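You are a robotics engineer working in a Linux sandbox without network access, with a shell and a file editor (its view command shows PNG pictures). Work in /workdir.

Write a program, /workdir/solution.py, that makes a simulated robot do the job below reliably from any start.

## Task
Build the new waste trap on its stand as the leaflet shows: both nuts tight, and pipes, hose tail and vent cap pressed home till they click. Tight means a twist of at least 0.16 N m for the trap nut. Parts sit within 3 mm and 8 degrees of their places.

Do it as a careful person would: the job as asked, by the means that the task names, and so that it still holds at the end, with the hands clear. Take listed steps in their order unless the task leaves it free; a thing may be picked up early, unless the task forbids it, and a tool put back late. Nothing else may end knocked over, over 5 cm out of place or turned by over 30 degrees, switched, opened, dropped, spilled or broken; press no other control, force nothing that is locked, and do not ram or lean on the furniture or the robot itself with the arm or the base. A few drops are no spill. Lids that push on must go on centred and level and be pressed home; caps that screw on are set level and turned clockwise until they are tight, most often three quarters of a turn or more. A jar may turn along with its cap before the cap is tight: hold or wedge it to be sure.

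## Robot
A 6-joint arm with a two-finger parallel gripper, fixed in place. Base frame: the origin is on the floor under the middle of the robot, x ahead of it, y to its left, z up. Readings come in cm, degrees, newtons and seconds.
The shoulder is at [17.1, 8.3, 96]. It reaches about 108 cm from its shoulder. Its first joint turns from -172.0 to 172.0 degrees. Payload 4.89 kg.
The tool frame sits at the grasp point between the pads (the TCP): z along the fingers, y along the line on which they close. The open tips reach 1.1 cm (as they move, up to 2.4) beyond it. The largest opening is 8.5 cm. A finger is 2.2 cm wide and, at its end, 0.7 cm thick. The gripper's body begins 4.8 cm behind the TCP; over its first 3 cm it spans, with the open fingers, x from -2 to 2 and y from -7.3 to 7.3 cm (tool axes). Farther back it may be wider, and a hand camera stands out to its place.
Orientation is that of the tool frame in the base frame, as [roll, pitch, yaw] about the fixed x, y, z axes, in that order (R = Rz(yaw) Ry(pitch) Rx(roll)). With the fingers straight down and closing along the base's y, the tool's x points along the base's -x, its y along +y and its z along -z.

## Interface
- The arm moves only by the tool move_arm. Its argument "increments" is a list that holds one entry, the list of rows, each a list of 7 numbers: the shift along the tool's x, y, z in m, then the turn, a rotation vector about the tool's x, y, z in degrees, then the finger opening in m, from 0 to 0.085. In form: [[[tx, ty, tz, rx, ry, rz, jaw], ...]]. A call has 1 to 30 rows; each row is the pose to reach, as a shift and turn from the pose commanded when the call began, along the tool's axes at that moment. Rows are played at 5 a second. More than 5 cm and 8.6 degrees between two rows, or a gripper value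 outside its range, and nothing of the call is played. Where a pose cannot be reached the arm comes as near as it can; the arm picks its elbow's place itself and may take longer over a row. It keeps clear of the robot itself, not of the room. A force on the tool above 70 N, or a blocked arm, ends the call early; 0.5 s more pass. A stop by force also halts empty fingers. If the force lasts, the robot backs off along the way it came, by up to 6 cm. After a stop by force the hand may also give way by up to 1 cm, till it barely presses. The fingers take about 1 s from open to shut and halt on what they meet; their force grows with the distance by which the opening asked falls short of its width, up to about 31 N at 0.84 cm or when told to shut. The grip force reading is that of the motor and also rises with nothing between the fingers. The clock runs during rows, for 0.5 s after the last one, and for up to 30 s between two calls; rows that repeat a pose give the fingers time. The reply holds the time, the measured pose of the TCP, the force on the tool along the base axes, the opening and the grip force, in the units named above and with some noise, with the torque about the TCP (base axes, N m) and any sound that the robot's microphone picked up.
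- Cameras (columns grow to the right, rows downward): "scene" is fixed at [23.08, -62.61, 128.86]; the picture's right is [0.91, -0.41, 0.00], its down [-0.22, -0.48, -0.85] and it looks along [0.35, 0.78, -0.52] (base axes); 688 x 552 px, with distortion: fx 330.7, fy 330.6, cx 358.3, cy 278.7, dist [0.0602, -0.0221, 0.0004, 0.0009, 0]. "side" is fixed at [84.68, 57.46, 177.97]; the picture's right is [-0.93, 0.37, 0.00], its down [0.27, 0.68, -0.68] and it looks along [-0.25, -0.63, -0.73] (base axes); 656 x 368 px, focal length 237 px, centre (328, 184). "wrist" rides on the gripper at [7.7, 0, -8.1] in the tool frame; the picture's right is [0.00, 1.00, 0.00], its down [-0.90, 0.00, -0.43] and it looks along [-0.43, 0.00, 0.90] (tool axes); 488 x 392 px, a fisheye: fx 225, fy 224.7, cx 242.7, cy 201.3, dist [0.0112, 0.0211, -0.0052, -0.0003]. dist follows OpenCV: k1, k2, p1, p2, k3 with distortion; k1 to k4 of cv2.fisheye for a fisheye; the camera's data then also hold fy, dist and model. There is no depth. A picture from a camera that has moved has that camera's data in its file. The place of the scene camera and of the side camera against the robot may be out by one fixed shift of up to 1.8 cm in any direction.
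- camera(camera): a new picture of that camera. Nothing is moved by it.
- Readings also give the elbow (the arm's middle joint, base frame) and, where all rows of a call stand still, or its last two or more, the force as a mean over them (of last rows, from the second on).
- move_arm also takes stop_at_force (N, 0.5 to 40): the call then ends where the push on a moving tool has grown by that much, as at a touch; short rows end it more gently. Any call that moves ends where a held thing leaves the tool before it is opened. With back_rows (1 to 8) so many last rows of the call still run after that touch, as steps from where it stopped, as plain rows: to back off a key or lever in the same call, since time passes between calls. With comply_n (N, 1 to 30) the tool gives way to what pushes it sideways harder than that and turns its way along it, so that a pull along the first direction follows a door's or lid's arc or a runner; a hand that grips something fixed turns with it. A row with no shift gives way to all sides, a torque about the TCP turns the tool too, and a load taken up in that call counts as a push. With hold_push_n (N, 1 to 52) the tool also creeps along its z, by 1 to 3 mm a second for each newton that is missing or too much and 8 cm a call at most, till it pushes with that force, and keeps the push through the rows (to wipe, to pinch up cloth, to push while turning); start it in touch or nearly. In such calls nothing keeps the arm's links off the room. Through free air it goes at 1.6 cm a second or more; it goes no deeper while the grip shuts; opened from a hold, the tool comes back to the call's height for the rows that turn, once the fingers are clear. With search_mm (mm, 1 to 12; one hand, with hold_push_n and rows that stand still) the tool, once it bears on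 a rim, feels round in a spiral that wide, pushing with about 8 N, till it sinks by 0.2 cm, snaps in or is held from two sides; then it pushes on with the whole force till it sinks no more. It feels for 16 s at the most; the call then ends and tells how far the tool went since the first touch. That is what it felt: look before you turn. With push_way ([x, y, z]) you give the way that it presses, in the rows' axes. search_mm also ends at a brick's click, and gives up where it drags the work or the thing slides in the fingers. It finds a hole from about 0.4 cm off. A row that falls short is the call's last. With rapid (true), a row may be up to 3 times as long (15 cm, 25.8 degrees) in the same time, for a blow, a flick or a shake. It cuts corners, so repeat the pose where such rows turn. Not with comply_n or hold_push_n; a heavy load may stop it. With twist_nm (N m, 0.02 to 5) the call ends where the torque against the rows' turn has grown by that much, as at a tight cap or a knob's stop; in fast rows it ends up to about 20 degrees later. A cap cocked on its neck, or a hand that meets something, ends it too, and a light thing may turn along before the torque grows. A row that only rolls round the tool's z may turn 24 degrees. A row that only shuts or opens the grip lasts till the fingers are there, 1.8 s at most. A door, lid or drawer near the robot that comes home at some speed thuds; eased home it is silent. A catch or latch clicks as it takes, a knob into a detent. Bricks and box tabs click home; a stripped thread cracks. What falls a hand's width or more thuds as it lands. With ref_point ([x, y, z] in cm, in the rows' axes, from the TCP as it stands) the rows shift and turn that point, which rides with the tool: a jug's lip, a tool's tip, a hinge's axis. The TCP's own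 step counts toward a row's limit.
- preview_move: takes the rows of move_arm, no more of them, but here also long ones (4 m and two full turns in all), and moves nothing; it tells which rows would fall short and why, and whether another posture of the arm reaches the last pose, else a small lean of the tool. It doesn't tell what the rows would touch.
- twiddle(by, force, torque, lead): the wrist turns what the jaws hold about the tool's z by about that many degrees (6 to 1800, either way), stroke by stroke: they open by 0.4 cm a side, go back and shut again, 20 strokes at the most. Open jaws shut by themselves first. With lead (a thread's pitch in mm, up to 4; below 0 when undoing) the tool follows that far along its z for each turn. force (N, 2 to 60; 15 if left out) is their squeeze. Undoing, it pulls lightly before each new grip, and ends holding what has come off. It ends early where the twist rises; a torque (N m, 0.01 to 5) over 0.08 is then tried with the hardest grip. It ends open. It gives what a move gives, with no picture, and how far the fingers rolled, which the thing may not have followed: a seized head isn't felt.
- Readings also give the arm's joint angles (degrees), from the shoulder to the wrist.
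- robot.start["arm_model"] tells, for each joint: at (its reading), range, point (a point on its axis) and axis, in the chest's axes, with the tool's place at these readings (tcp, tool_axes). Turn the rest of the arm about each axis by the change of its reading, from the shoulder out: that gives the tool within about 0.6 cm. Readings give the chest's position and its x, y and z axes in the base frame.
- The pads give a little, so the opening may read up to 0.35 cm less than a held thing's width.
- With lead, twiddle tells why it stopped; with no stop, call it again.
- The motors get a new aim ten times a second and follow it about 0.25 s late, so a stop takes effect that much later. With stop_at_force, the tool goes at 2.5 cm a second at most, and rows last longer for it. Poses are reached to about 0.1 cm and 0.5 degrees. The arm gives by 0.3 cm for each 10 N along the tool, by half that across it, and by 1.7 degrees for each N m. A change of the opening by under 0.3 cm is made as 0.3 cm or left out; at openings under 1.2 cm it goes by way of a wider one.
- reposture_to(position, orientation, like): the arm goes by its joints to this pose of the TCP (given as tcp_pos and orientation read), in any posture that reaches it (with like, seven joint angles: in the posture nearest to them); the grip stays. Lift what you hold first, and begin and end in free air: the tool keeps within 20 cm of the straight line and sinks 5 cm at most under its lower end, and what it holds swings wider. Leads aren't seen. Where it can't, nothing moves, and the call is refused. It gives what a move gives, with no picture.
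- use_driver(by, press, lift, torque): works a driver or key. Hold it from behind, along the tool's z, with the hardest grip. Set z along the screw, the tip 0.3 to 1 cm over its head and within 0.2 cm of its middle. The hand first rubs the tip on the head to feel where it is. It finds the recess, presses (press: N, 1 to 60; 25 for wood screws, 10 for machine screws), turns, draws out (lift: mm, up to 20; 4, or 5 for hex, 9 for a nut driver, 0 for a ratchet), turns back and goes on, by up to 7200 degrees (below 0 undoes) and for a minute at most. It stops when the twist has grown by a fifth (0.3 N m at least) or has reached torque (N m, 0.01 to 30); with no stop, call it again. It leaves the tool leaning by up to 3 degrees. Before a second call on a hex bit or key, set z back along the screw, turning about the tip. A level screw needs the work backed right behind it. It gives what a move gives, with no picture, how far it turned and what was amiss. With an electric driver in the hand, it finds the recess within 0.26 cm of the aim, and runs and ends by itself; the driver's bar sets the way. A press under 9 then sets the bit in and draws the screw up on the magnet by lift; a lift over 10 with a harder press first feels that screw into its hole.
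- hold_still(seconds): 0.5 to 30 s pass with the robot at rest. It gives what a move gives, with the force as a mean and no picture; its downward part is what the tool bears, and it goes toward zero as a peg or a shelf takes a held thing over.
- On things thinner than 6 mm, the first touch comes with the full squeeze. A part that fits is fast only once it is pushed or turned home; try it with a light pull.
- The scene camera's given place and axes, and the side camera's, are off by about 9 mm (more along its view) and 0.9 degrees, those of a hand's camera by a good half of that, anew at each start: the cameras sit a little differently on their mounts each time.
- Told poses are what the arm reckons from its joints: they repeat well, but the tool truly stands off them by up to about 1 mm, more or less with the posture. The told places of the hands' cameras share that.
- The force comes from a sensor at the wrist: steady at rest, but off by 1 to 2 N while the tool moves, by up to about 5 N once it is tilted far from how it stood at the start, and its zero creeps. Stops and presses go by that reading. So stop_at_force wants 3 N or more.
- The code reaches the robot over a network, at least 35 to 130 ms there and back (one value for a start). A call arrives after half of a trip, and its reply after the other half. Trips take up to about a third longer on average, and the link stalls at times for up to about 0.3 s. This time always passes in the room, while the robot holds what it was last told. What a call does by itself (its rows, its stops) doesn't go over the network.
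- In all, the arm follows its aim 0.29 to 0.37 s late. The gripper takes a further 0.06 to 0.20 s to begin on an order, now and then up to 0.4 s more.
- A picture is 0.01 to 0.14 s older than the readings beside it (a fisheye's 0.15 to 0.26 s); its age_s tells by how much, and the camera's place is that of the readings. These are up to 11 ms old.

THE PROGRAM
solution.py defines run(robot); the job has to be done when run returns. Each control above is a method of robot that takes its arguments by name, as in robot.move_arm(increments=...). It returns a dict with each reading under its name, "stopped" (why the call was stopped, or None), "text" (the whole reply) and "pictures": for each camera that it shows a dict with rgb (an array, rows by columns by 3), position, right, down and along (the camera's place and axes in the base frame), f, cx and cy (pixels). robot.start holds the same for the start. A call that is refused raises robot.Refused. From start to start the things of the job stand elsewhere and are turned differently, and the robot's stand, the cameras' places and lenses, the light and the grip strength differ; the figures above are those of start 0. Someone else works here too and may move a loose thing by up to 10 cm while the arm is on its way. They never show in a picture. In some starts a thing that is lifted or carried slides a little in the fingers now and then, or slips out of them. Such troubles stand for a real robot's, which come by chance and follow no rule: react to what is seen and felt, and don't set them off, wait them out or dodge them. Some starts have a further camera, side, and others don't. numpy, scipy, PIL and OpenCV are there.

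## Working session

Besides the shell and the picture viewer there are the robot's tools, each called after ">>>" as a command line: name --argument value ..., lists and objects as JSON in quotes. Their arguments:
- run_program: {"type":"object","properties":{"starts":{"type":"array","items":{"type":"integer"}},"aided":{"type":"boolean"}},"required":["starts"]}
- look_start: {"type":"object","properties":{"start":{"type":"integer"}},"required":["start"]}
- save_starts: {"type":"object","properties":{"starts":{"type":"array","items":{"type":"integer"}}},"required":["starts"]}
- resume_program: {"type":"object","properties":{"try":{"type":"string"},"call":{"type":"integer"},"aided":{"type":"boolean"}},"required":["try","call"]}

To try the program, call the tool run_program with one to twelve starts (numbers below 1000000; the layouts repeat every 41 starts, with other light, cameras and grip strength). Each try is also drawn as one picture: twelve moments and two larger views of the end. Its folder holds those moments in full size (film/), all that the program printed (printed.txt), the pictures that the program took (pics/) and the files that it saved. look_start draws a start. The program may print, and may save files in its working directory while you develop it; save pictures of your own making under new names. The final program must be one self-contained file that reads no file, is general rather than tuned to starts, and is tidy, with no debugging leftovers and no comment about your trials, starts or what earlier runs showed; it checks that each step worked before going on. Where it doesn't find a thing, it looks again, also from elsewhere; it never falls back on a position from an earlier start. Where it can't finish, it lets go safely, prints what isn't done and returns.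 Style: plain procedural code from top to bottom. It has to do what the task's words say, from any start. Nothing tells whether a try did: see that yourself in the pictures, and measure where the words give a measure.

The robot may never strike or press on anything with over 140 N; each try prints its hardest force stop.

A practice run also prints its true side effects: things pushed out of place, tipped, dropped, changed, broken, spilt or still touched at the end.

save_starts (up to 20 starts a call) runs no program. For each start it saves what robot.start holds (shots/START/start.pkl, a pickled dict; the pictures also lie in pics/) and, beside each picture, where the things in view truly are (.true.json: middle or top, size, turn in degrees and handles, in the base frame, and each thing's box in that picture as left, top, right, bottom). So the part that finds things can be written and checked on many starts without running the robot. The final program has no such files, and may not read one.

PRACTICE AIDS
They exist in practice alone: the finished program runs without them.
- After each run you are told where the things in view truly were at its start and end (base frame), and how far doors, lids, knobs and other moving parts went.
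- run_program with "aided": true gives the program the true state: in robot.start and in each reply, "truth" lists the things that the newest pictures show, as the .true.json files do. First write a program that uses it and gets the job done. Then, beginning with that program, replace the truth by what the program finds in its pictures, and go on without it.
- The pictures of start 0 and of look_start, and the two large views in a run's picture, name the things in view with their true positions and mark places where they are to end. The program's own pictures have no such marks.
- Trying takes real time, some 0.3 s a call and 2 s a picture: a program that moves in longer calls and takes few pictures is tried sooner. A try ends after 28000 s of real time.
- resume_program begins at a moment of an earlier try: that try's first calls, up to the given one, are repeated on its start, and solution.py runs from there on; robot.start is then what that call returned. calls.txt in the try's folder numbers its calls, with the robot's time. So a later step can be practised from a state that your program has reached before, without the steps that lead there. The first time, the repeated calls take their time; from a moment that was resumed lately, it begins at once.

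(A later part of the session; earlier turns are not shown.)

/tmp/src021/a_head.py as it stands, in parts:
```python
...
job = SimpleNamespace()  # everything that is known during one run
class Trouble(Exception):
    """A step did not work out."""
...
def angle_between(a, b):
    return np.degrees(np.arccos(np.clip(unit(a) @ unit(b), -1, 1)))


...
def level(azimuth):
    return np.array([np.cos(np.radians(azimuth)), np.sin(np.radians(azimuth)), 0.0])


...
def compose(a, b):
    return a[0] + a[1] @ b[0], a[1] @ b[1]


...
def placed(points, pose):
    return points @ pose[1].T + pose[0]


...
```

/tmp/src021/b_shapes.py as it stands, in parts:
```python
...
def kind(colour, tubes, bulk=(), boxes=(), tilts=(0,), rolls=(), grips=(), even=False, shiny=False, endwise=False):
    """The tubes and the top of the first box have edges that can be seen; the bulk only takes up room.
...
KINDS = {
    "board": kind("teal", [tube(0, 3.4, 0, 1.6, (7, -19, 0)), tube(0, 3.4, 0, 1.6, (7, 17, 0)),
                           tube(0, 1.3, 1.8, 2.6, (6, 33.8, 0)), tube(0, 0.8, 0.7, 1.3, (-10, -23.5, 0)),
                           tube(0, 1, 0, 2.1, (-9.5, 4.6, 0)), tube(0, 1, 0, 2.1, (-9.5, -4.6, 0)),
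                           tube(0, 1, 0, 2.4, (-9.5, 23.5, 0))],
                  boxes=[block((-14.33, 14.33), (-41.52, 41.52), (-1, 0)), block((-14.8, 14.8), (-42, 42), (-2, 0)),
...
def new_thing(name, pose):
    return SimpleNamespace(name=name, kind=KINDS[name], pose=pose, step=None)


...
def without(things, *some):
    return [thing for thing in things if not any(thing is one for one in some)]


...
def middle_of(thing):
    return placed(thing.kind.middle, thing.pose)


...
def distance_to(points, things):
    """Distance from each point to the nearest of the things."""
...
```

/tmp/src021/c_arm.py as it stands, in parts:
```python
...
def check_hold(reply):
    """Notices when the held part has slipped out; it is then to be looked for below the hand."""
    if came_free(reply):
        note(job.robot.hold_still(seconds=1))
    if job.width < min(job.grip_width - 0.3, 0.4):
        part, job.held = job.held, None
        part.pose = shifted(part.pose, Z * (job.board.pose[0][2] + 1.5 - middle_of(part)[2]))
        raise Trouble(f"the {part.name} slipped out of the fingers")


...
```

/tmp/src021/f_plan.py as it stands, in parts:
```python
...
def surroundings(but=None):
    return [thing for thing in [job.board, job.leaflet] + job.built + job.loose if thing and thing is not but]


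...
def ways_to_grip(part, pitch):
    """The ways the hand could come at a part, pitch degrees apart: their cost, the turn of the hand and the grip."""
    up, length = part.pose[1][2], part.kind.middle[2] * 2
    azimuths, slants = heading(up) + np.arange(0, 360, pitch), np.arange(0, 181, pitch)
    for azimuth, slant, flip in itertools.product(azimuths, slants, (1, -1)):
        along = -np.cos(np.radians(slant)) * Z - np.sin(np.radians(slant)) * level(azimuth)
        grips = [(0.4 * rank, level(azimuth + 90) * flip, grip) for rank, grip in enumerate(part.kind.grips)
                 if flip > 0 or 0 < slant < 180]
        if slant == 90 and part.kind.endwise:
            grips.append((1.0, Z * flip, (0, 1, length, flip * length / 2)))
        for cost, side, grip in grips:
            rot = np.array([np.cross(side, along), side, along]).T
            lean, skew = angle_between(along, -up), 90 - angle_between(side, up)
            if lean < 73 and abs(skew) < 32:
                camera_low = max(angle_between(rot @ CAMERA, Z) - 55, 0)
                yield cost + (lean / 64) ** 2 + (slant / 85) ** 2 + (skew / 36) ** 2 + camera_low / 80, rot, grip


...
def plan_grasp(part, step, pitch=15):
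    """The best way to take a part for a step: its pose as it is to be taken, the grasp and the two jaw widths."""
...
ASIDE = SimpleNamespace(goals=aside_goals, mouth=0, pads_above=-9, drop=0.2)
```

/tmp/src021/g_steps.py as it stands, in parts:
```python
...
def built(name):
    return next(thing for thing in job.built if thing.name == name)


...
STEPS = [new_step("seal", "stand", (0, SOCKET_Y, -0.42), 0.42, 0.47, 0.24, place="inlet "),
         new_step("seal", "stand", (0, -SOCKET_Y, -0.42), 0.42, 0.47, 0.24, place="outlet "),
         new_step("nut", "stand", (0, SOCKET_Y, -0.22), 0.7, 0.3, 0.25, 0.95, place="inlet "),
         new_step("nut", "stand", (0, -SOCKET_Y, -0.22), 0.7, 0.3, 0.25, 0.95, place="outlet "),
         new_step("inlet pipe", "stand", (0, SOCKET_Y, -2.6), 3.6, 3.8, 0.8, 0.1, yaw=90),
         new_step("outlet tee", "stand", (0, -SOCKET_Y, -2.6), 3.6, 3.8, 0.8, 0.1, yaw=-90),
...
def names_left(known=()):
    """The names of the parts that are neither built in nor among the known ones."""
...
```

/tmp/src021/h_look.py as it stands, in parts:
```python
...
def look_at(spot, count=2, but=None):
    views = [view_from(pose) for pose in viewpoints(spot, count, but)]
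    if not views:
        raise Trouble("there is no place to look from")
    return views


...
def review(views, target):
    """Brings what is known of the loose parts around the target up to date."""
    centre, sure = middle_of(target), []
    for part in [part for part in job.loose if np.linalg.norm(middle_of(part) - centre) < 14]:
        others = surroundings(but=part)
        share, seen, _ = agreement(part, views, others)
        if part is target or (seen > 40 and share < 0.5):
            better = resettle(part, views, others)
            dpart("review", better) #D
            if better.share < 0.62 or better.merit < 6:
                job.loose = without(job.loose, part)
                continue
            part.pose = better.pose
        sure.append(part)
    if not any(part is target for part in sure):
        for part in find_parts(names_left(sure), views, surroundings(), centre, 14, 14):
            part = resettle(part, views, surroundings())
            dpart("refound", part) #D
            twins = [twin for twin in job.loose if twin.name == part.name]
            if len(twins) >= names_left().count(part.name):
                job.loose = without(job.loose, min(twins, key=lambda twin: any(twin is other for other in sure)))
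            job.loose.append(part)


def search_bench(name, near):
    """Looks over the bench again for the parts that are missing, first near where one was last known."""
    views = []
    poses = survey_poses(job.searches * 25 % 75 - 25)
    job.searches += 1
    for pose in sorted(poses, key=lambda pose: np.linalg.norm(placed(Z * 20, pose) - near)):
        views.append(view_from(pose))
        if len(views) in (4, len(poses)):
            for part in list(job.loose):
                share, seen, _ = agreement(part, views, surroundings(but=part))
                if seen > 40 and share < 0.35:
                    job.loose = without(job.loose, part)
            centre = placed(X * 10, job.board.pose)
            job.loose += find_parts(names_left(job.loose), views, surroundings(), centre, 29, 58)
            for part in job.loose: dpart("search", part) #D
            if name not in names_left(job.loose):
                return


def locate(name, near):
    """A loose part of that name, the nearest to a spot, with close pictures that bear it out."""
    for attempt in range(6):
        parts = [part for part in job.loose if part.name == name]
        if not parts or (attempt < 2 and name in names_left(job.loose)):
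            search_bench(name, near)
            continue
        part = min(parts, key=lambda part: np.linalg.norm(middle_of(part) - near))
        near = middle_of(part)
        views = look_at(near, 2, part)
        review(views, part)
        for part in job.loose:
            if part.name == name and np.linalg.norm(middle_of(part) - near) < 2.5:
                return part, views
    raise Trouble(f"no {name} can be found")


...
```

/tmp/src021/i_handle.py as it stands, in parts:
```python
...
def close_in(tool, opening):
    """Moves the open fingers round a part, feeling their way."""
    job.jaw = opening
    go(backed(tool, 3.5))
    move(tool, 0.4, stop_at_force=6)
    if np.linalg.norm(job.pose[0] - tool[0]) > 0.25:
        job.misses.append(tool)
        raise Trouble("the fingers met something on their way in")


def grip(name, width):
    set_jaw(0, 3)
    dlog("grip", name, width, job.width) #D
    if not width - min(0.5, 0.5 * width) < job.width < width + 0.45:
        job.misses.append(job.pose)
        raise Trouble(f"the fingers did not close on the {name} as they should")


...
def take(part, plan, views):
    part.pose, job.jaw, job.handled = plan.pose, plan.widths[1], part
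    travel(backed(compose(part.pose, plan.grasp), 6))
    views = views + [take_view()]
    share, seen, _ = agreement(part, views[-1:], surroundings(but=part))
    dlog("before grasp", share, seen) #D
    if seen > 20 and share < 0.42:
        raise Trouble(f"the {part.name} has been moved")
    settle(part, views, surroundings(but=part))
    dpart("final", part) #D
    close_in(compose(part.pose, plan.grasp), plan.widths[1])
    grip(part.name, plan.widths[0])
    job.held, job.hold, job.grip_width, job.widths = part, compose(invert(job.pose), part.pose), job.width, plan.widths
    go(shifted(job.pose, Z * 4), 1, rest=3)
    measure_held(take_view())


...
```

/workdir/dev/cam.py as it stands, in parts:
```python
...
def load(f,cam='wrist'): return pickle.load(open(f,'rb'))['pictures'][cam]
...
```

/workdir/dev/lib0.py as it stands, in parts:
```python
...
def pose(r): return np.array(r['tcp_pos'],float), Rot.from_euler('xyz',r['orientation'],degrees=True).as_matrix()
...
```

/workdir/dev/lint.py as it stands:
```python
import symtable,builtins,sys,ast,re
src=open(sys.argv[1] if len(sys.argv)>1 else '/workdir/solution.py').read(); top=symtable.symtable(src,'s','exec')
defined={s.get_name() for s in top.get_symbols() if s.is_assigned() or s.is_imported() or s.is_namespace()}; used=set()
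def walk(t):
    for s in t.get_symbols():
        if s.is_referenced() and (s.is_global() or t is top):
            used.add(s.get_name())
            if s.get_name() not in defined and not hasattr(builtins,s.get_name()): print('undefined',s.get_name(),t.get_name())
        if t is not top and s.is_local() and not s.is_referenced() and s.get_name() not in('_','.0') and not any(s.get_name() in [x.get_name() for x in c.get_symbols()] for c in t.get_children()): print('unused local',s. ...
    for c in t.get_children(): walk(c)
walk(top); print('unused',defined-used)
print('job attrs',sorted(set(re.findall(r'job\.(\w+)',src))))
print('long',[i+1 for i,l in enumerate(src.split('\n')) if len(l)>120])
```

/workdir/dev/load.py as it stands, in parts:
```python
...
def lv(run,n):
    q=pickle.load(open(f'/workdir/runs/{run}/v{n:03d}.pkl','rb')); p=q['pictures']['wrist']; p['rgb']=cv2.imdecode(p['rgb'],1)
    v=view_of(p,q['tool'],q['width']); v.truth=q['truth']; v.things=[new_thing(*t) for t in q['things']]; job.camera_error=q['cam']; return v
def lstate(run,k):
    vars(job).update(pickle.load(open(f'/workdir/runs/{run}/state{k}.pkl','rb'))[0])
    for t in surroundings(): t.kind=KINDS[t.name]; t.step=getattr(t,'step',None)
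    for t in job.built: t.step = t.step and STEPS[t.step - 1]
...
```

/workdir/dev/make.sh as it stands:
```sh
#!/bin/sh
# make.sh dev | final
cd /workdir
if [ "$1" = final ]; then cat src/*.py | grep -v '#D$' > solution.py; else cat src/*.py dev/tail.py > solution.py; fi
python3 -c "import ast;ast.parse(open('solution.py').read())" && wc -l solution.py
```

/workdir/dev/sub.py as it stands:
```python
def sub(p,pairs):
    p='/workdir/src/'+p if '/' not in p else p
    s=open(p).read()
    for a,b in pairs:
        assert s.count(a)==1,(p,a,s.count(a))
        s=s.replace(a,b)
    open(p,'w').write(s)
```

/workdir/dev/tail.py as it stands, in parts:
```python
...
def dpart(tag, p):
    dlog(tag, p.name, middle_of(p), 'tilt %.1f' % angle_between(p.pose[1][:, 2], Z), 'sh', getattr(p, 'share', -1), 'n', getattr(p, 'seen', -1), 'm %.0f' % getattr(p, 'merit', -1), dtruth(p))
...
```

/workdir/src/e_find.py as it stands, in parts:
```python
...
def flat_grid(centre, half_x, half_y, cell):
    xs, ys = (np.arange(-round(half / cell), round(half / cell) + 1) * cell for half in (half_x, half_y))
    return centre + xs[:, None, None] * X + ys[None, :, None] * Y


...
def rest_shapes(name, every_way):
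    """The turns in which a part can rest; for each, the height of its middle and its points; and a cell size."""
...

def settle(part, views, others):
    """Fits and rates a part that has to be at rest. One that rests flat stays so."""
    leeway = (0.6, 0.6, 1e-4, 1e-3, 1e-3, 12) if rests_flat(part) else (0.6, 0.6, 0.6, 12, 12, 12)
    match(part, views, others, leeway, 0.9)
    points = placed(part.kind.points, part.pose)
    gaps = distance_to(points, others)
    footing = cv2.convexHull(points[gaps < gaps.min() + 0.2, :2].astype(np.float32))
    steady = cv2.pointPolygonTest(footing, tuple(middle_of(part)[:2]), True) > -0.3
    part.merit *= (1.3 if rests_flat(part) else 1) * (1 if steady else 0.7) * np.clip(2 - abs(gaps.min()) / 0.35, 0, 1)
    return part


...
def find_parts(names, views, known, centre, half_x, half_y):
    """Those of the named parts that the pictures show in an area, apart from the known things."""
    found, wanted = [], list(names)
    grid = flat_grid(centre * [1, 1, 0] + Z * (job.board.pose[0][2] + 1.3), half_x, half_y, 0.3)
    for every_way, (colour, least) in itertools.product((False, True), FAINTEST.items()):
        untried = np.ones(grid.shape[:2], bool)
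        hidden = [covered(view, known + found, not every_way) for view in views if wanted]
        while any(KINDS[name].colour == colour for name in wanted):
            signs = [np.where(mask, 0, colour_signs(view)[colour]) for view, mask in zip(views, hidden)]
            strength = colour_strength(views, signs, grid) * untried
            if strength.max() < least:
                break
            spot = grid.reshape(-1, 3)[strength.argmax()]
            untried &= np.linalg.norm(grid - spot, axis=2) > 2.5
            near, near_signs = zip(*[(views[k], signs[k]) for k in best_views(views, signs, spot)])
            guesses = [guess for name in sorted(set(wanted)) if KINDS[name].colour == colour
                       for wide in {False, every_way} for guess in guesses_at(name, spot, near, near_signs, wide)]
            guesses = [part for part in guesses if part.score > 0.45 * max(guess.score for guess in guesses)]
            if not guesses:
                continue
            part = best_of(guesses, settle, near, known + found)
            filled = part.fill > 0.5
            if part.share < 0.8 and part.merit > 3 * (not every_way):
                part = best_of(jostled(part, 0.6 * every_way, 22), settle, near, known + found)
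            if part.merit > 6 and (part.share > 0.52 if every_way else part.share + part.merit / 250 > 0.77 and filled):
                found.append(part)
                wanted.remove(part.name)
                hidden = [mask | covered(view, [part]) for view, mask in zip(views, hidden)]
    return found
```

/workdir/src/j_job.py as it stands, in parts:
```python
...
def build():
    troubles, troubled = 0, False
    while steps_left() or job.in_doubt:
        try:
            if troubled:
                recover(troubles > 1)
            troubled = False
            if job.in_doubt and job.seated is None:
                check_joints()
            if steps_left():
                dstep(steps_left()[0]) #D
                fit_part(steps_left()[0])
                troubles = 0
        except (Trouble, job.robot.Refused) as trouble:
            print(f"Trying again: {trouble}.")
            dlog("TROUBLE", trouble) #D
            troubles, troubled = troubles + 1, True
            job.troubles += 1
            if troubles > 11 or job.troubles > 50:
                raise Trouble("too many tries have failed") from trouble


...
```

```bash
cd /workdir && python3 - <<'E'
exec(open('/workdir/dev/sub.py').read())
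sub('e_find.py',[("""def settle(part, views, others):""",'''def rating(part):
    """How sure one can be of a part that has been matched: good from about 0.8 on."""
    return (part.share + part.merit / 250) * (part.merit > 6)


def settle(part, views, others):'''),
("""            if part.merit > 6 and (part.share > 0.52 if every_way else part.share + part.merit / 250 > 0.77 and filled):
""","""            if (rating(part) and part.share > 0.52) if every_way else (rating(part) > 0.77 and filled):
"""),
])
sub('h_look.py',[("""            if better.share < 0.62 or better.merit < 6:
""","""            if rating(better) < 0.655:
"""),
("""            if len(twins) >= names_left().count(part.name):
                job.loose = without(job.loose, min(twins, key=lambda twin: any(twin is other for other in sure)))
            job.loose.append(part)
""","""            if len(twins) < names_left().count(part.name):
                job.loose.append(part)
            elif rating(part) > 0.77:
                twin = min(twins, key=lambda twin: any(twin is other for other in sure))
                job.loose = without(job.loose, twin) + [part]
"""),
("""def search_bench(name, near):
""","""def search_bench(name, near, ruled_out):
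"""),
("""find_parts(names_left(job.loose), views, surroundings(), centre, 29, 58)""","""find_parts(names_left(job.loose), views, surroundings() + ruled_out, centre, 29, 58)"""),
('''def locate(name, near):
    """A loose part of that name, the nearest to a spot, with close pictures that bear it out."""
    for attempt in range(6):
        parts = [part for part in job.loose if part.name == name]
        if not parts or (attempt < 2 and name in names_left(job.loose)):
            search_bench(name, near)
            continue
        part = min(parts, key=lambda part: np.linalg.norm(middle_of(part) - near))
        near = middle_of(part)
        views = look_at(near, 2, part)
        review(views, part)
        for part in job.loose:
            if part.name == name and np.linalg.norm(middle_of(part) - near) < 2.5:
                return part, views
    raise Trouble(f"no {name} can be found")
''','''def search_trap(name):
    """Looks whether a part has come to rest on top of what is built."""
    views, others, guesses = look_at(job.stand.pose[0] + Z * 4, 3), surroundings(), []
    shape, turns, heights = KINDS[name], rest_shapes(name, False)[0], np.arange(18, -1, -0.25)
    spots = placed(flat_grid(0 * X, 2.4, 12, 1.2).reshape(-1, 3), job.stand.pose)
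    for spot, rot in itertools.product(spots, turns[::1 + len(turns) // 7]):
        points = placed(shape.points[::1 + len(shape.points) // 80] - shape.middle, (spot, rot))
        touching = distance_to(points + Z * heights[:, None, None], job.built).min(1) < 0.15
        if touching.any():
            part = new_thing(name, (spot + Z * heights[touching.argmax()] - rot @ shape.middle, rot))
            guesses.append(settle(part, views, others))
    guesses = [part for part in guesses if distance_to(placed(shape.points, part.pose), others).min() > -0.2]
    for part in sorted(guesses, key=lambda part: -part.merit)[:3]: dpart("on trap", part) #D
    job.loose += sorted([part for part in guesses if rating(part) > 0.77], key=lambda part: -part.merit)[:1]


def locate(name, near):
    """A loose part of that name, the nearest to a spot, with close pictures that bear it out."""
    searches, ruled_out = 0, []
    for _ in range(8):
        parts = [part for part in job.loose if part.name == name]
        if not parts or (searches < 2 and name in names_left(job.loose)):
            searches += 1
            if searches == 2:
                search_trap(name)
            else:
                search_bench(name, near, ruled_out)
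            continue
        part = min(parts, key=lambda part: np.linalg.norm(middle_of(part) - near))
        spot = middle_of(part)
        views = look_at(spot, 2, part)
        review(views, part)
        for other in job.loose:
            if other.name == name and np.linalg.norm(middle_of(other) - spot) < 2.5:
                return other, views
        ruled_out += [part] * (searches > 0)
    raise Trouble(f"no {name} can be found")
'''),
])
sub('c_arm.py',[("job.width < min(job.grip_width - 0.3, 0.4)","job.width < min(0.35 * job.grip_width, 0.4)")])
sub('i_handle.py',[("""        job.misses.append(tool)
        raise Trouble("the fingers met""","""        raise Trouble("the fingers met"""),
("""    if not width - min(0.5, 0.5 * width) < job.width < width + 0.45:
        job.misses.append(job.pose)
""","""    if not max(width - 0.5, 0.15) < job.width < width + 0.45:
"""),
("""    close_in(compose(part.pose, plan.grasp), plan.widths[1])
    grip(part.name, plan.widths[0])
""","""    job.misses.append(compose(part.pose, plan.grasp))
    close_in(job.misses[-1], plan.widths[1])
    grip(part.name, plan.widths[0])
    job.misses.pop()
"""),
])
E
grep -h " grip \(seal\|gasket\)" runs/0{18,19,20,21}_*/log.txt | awk '{print $4,$5,int($6*20)/20}' | sort | uniq -c | awk '{printf "%s:%s(%s) ",$2,$4,$1}'; echo; grep -h "slipped" -B1 runs/0{20,21}_*/log.txt | head -8 | cut -c1-200; grep -n "=====" runs/021_start22/log.txt | tail -2; python3 dev/tr.py 021_start22 1040 1100 | head -20
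```

```text
gasket:1.25(28) gasket:1.3(14) seal:0.2(1) seal:0.25(3) seal:0.5(10) seal:0.55(37) seal:0.6(35) 
  465 v63     > stopped in row 3: the held thing left the tool; the commanded pose is now the measured one [80.56 28.73 95.78] [ 0.4  0.2 -0.8]
  467 v63 TROUBLE the inlet pipe slipped out of the fingers
--
 1390 v196     > stopped in row 5: the held thing left the tool; the commanded pose is now the measured one heard: thud [84.98 -5.81 96.21] [ 0.7 -0.4 -0.7]
 1392 v196 TROUBLE the vent cap slipped out of the fingers
--
  859 v126     > stopped in row 7: the held thing left the tool; the commanded pose is now the measured one heard: thud [69.7  -3.21 99.39] [ 0.6  0.8 -0.4]
  861 v126 TROUBLE the vent cap slipped out of the fingers
485: 2348 v342 ===== gasket call 1059 real 3922
506: 2534 v369 ===== gasket call 1129 real 4162
 1040 v153 held [-.05 -.03 -.04] [ .46 -.92 -.19] sh .97 n 57 ERR [-.06 -.05 -.09] tilt 0 yaw -89.0
 1045 v153 > row 5: the held thing left the tool;  [75.03 5.77 98.74] [ .1 .5 -.6]
 1047 v153 TROUBLE the gasket slipped out of the fingers
 1078 v156 review gasket [73.05 4.66 76.5 ] tilt .2 sh .17 n 122 m -0 ERR [ .05 -3.14 -16.2 ] tilt 13 yaw -114.0
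 1078 v156 refound gasket [68.99 -6.96 77.24] tilt 146.0 sh .56 n 190 m 1 ERR [ -4.01 -14.76 -15.46] tilt 13 yaw -114.0
 1078 v156 refound strainer [77.31 6.31 76.78] tilt 128.8 sh .64 n 84 m 4 ERR [ 9.71 -23.09 -.22] tilt 0 yaw -6.0
```

```bash
cd /workdir && python3 - <<'E'
exec(open('/workdir/dev/sub.py').read())
sub('f_plan.py',[("""        grips = [(0.4 * rank, level(azimuth + 90) * flip, grip) for rank, grip in enumerate(part.kind.grips)
                 if flip > 0 or 0 < slant < 180]
""","""        grips = [(0.4 * rank + bool(grip[3]) * slant / 10, level(azimuth + 90) * flip, grip)
                 for rank, grip in enumerate(part.kind.grips) if flip > 0 or 0 < slant < 180]
""")])
E
grep "=====" runs/021_start22/log.txt | sed -n 11,13p; grep "=====" runs/021_start27/log.txt | sed -n 11,14p
cat > /tmp/a3.py <<'E'
exec(open('/workdir/dev/load.py').read())
def dpart(tag,p): print(tag,p.name,middle_of(p),'tilt %.0f sh %.2f n %d m %.0f'%(angle_between(p.pose[1][:,2],Z),p.share,p.seen,p.merit))
run,call,v0=sys.argv[1],int(sys.argv[2]),int(sys.argv[3])
for name in sys.argv[4:]:
    lstate(run,call); vs=[lv(run,n) for n in range(v0,v0+3)]
    job.loose=[p for p in job.loose if p.name!=name]
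    look_at=lambda *a: vs
    t=time.time(); n=len(job.loose); search_trap(name); print(name,'found',len(job.loose)-n,'t %.0f'%(time.time()-t),flush=True)
    if len(job.loose)>n:
        p=job.loose[-1]; job.pose=vs[0].tool; pl=plan_grasp(p,STEPS[10]); print('plan',pl and (pl.cost,pl.widths), plan_grasp(p,ASIDE) is not None)
E
```

```text
  949 v138 ===== vent cap call 492 real 1902
 1017 v149 ===== gasket call 532 real 2051
 1102 v159 ===== gasket call 570 real 2190
  842 v120 ===== outlet tee call 448 real 1729
  971 v139 ===== check valve call 515 real 1973
 1019 v148 ===== vent float call 543 real 2080
 1069 v157 ===== hose tail call 570 real 2187
```

```bash
cd /workdir && grep "===== gasket" runs/021_start27/log.txt | head -2; export OMP_NUM_THREADS=1; python3 /tmp/a3.py 021_start22 570 157 gasket strainer "vent cap" > /tmp/o1 2>&1 & python3 /tmp/a3.py 021_start27 $(grep "===== gasket" runs/021_start27/log.txt | sed -n 2p | awk '{print $6}') 187 gasket bowl seal "check valve"; wait; cat /tmp/o1
```

```text
 1196 v179 ===== gasket call 644 real 2433
 1268 v189 ===== gasket call 680 real 2544
on trap gasket [70.42  0.06 97.19] tilt 37 sh 0.20 n 214 m -0
on trap gasket [71.79 -0.89 96.28] tilt 20 sh 0.16 n 209 m -0
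on trap gasket [74.15  7.04 93.34] tilt 9 sh 0.25 n 260 m -0
gasket found 0 t 22
on trap bowl [70.49 -4.56 95.17] tilt 64 sh 0.18 n 145 m -1
on trap bowl [74.01 15.52 97.62] tilt 76 sh 0.28 n 267 m -6
on trap bowl [74.28 -6.29 94.48] tilt 163 sh 0.21 n 244 m -8
bowl found 0 t 37
on trap seal [69.96 -3.41 93.18] tilt 10 sh 0.14 n 159 m -0
on trap seal [70.08 -3.39 93.21] tilt 9 sh 0.13 n 161 m -0
on trap seal [70.5  13.87 94.54] tilt 25 sh 0.25 n 135 m -0
seal found 0 t 20
on trap check valve [71.44 13.55 88.02] tilt 52 sh 0.51 n 82 m 1
on trap check valve [71.8  -5.27 90.85] tilt 60 sh 0.56 n 50 m 1
on trap check valve [75.   -2.17 92.08] tilt 64 sh 0.55 n 66 m 1
check valve found 0 t 14
on trap gasket [72.94  7.75 92.63] tilt 13 sh 0.90 n 231 m 41
on trap gasket [72.94  7.75 92.71] tilt 15 sh 0.78 n 230 m 26
on trap gasket [70.73 -8.79 92.03] tilt 37 sh 0.21 n 176 m -0
gasket found 1 t 22
plan (np.float64(1.2545363810306318), (1.33, 2.83)) True
on trap strainer [70.22 -3.89 97.97] tilt 39 sh 0.36 n 135 m -0
on trap strainer [74.09 -9.14 95.1 ] tilt 19 sh 0.19 n 128 m -0
on trap strainer [74.16  2.26 94.92] tilt 14 sh 0.37 n 201 m -0
strainer found 0 t 29
on trap vent cap [74.28  9.49 96.22] tilt 0 sh 0.46 n 154 m 4
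on trap vent cap [71.73  9.4  96.22] tilt 0 sh 0.39 n 134 m 3
on trap vent cap [ 72.33 -10.12  93.35] tilt 113 sh 0.56 n 152 m 1
vent cap found 0 t 24
```

```bash
cd /workdir && python3 - <<'E'
exec(open('/workdir/dev/sub.py').read())
sub('j_job.py',[("""            if troubles > 11 or job.troubles > 50:""","""            if troubles > 11 or job.troubles > 50 or job.searches > 24:""")])
E
for d in runs/0{19,20,21}_*; do echo -n "$(basename $d):$(grep ' search ' $d/log.txt | awk '{print $2}' | uniq | wc -l) "; done; echo; sh /tmp/r.sh /tmp/t.py | cut -c1-150; sh dev/make.sh final; awk 'length>120' solution.py; python3 dev/lint.py | grep -v 'unused local'; sh dev/make.sh dev; rm -f resume.pkl; cp -r src /tmp/src022
```

```text
019_start10:0 019_start12:1 019_start13:0 019_start2:2 019_start28:1 019_start3:1 019_start40:0 019_start5:0 019_start6:0 019_start7:0 019_start8:1 019_start9:1 020_start14:13 020_start15:1 020_start20:0 020_start24:0 020_start28:0 020_start30:1 020_start32:0 020_start33:1 020_start34:0 020_start36:1 020_start39:3 020_start40:0 021_start11:0 021_start16:0 021_start17:1 021_start18:0 021_start19:0 021_start21:0 021_start22:31 021_start23:1 021_start25:2 021_start27:25 021_start29:1 021_start40:1 
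1 t 9 spots 1 0 min share 0.66 merit 19 fill 0.00 MISS [] 
    outlet tee [ 0.11 -0.21  0.08] dt -0 (tilt 90) share 0.83 merit 48
2 t 8 spots 1 0 min share 0.79 merit 21 fill 0.00 MISS [] 
4 t 9 spots 1 0 min share 0.76 merit 22 fill 0.00 MISS [] 
7 t 12 spots 1 0 min share 0.70 merit 17 fill 0.00 MISS [] 
12 t 13 spots 1 0 min share 0.58 merit 18 fill 0.00 MISS [] 
    strainer [-0.15 -0.01 -0.02] dt -12 (tilt 26) share 0.58 merit 18
13 t 7 spots 1 0 min share 0.81 merit 22 fill 0.00 MISS [] 
24 t 9 spots 1 0 min share 0.76 merit 18 fill 0.00 MISS [] 
26 t 19 spots 1 0 min share 0.75 merit 21 fill 0.00 MISS [] 
28 t 9 spots 1 0 min share 0.63 merit 19 fill 0.00 MISS [] 
    hose tail [-0.   -0.   -0.33] dt 1 (tilt 113) share 0.72 merit 19
31 t 9 spots 1 0 min share 0.64 merit 15 fill 0.00 MISS [] 
37 t 8 spots 1 0 min share 0.76 merit 21 fill 0.00 MISS [] 
40 t 14 spots 1 0 min share 0.66 merit 14 fill 0.00 MISS [] 
    vent float [-0.16 -0.02  0.12] dt -7 (tilt 90) share 0.74 merit 14
1849 solution.py
unused {'run'}
job attrs ['arm', 'board', 'built', 'camera_error', 'clicks', 'force', 'grip_width', 'handled', 'held', 'hold', 'in_doubt', 'jaw', 'leaflet', 'loose', 'misses', 'pose', 'robot', 'searches', 'seated', 'snaps', 'stand', 'stand_spot', 'threaded', 'tints', 'troubles', 'width', 'widths']
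long []
1928 solution.py
grep: runs/021_start16/log.txt: No such file or directory
```

```bash
cd /workdir && sed -i 's/job.searches > 24/job.searches > 12/' src/j_job.py && sh dev/make.sh dev && rm -rf /tmp/src022 && cp -r src /tmp/src022
```

```text
1928 solution.py
```

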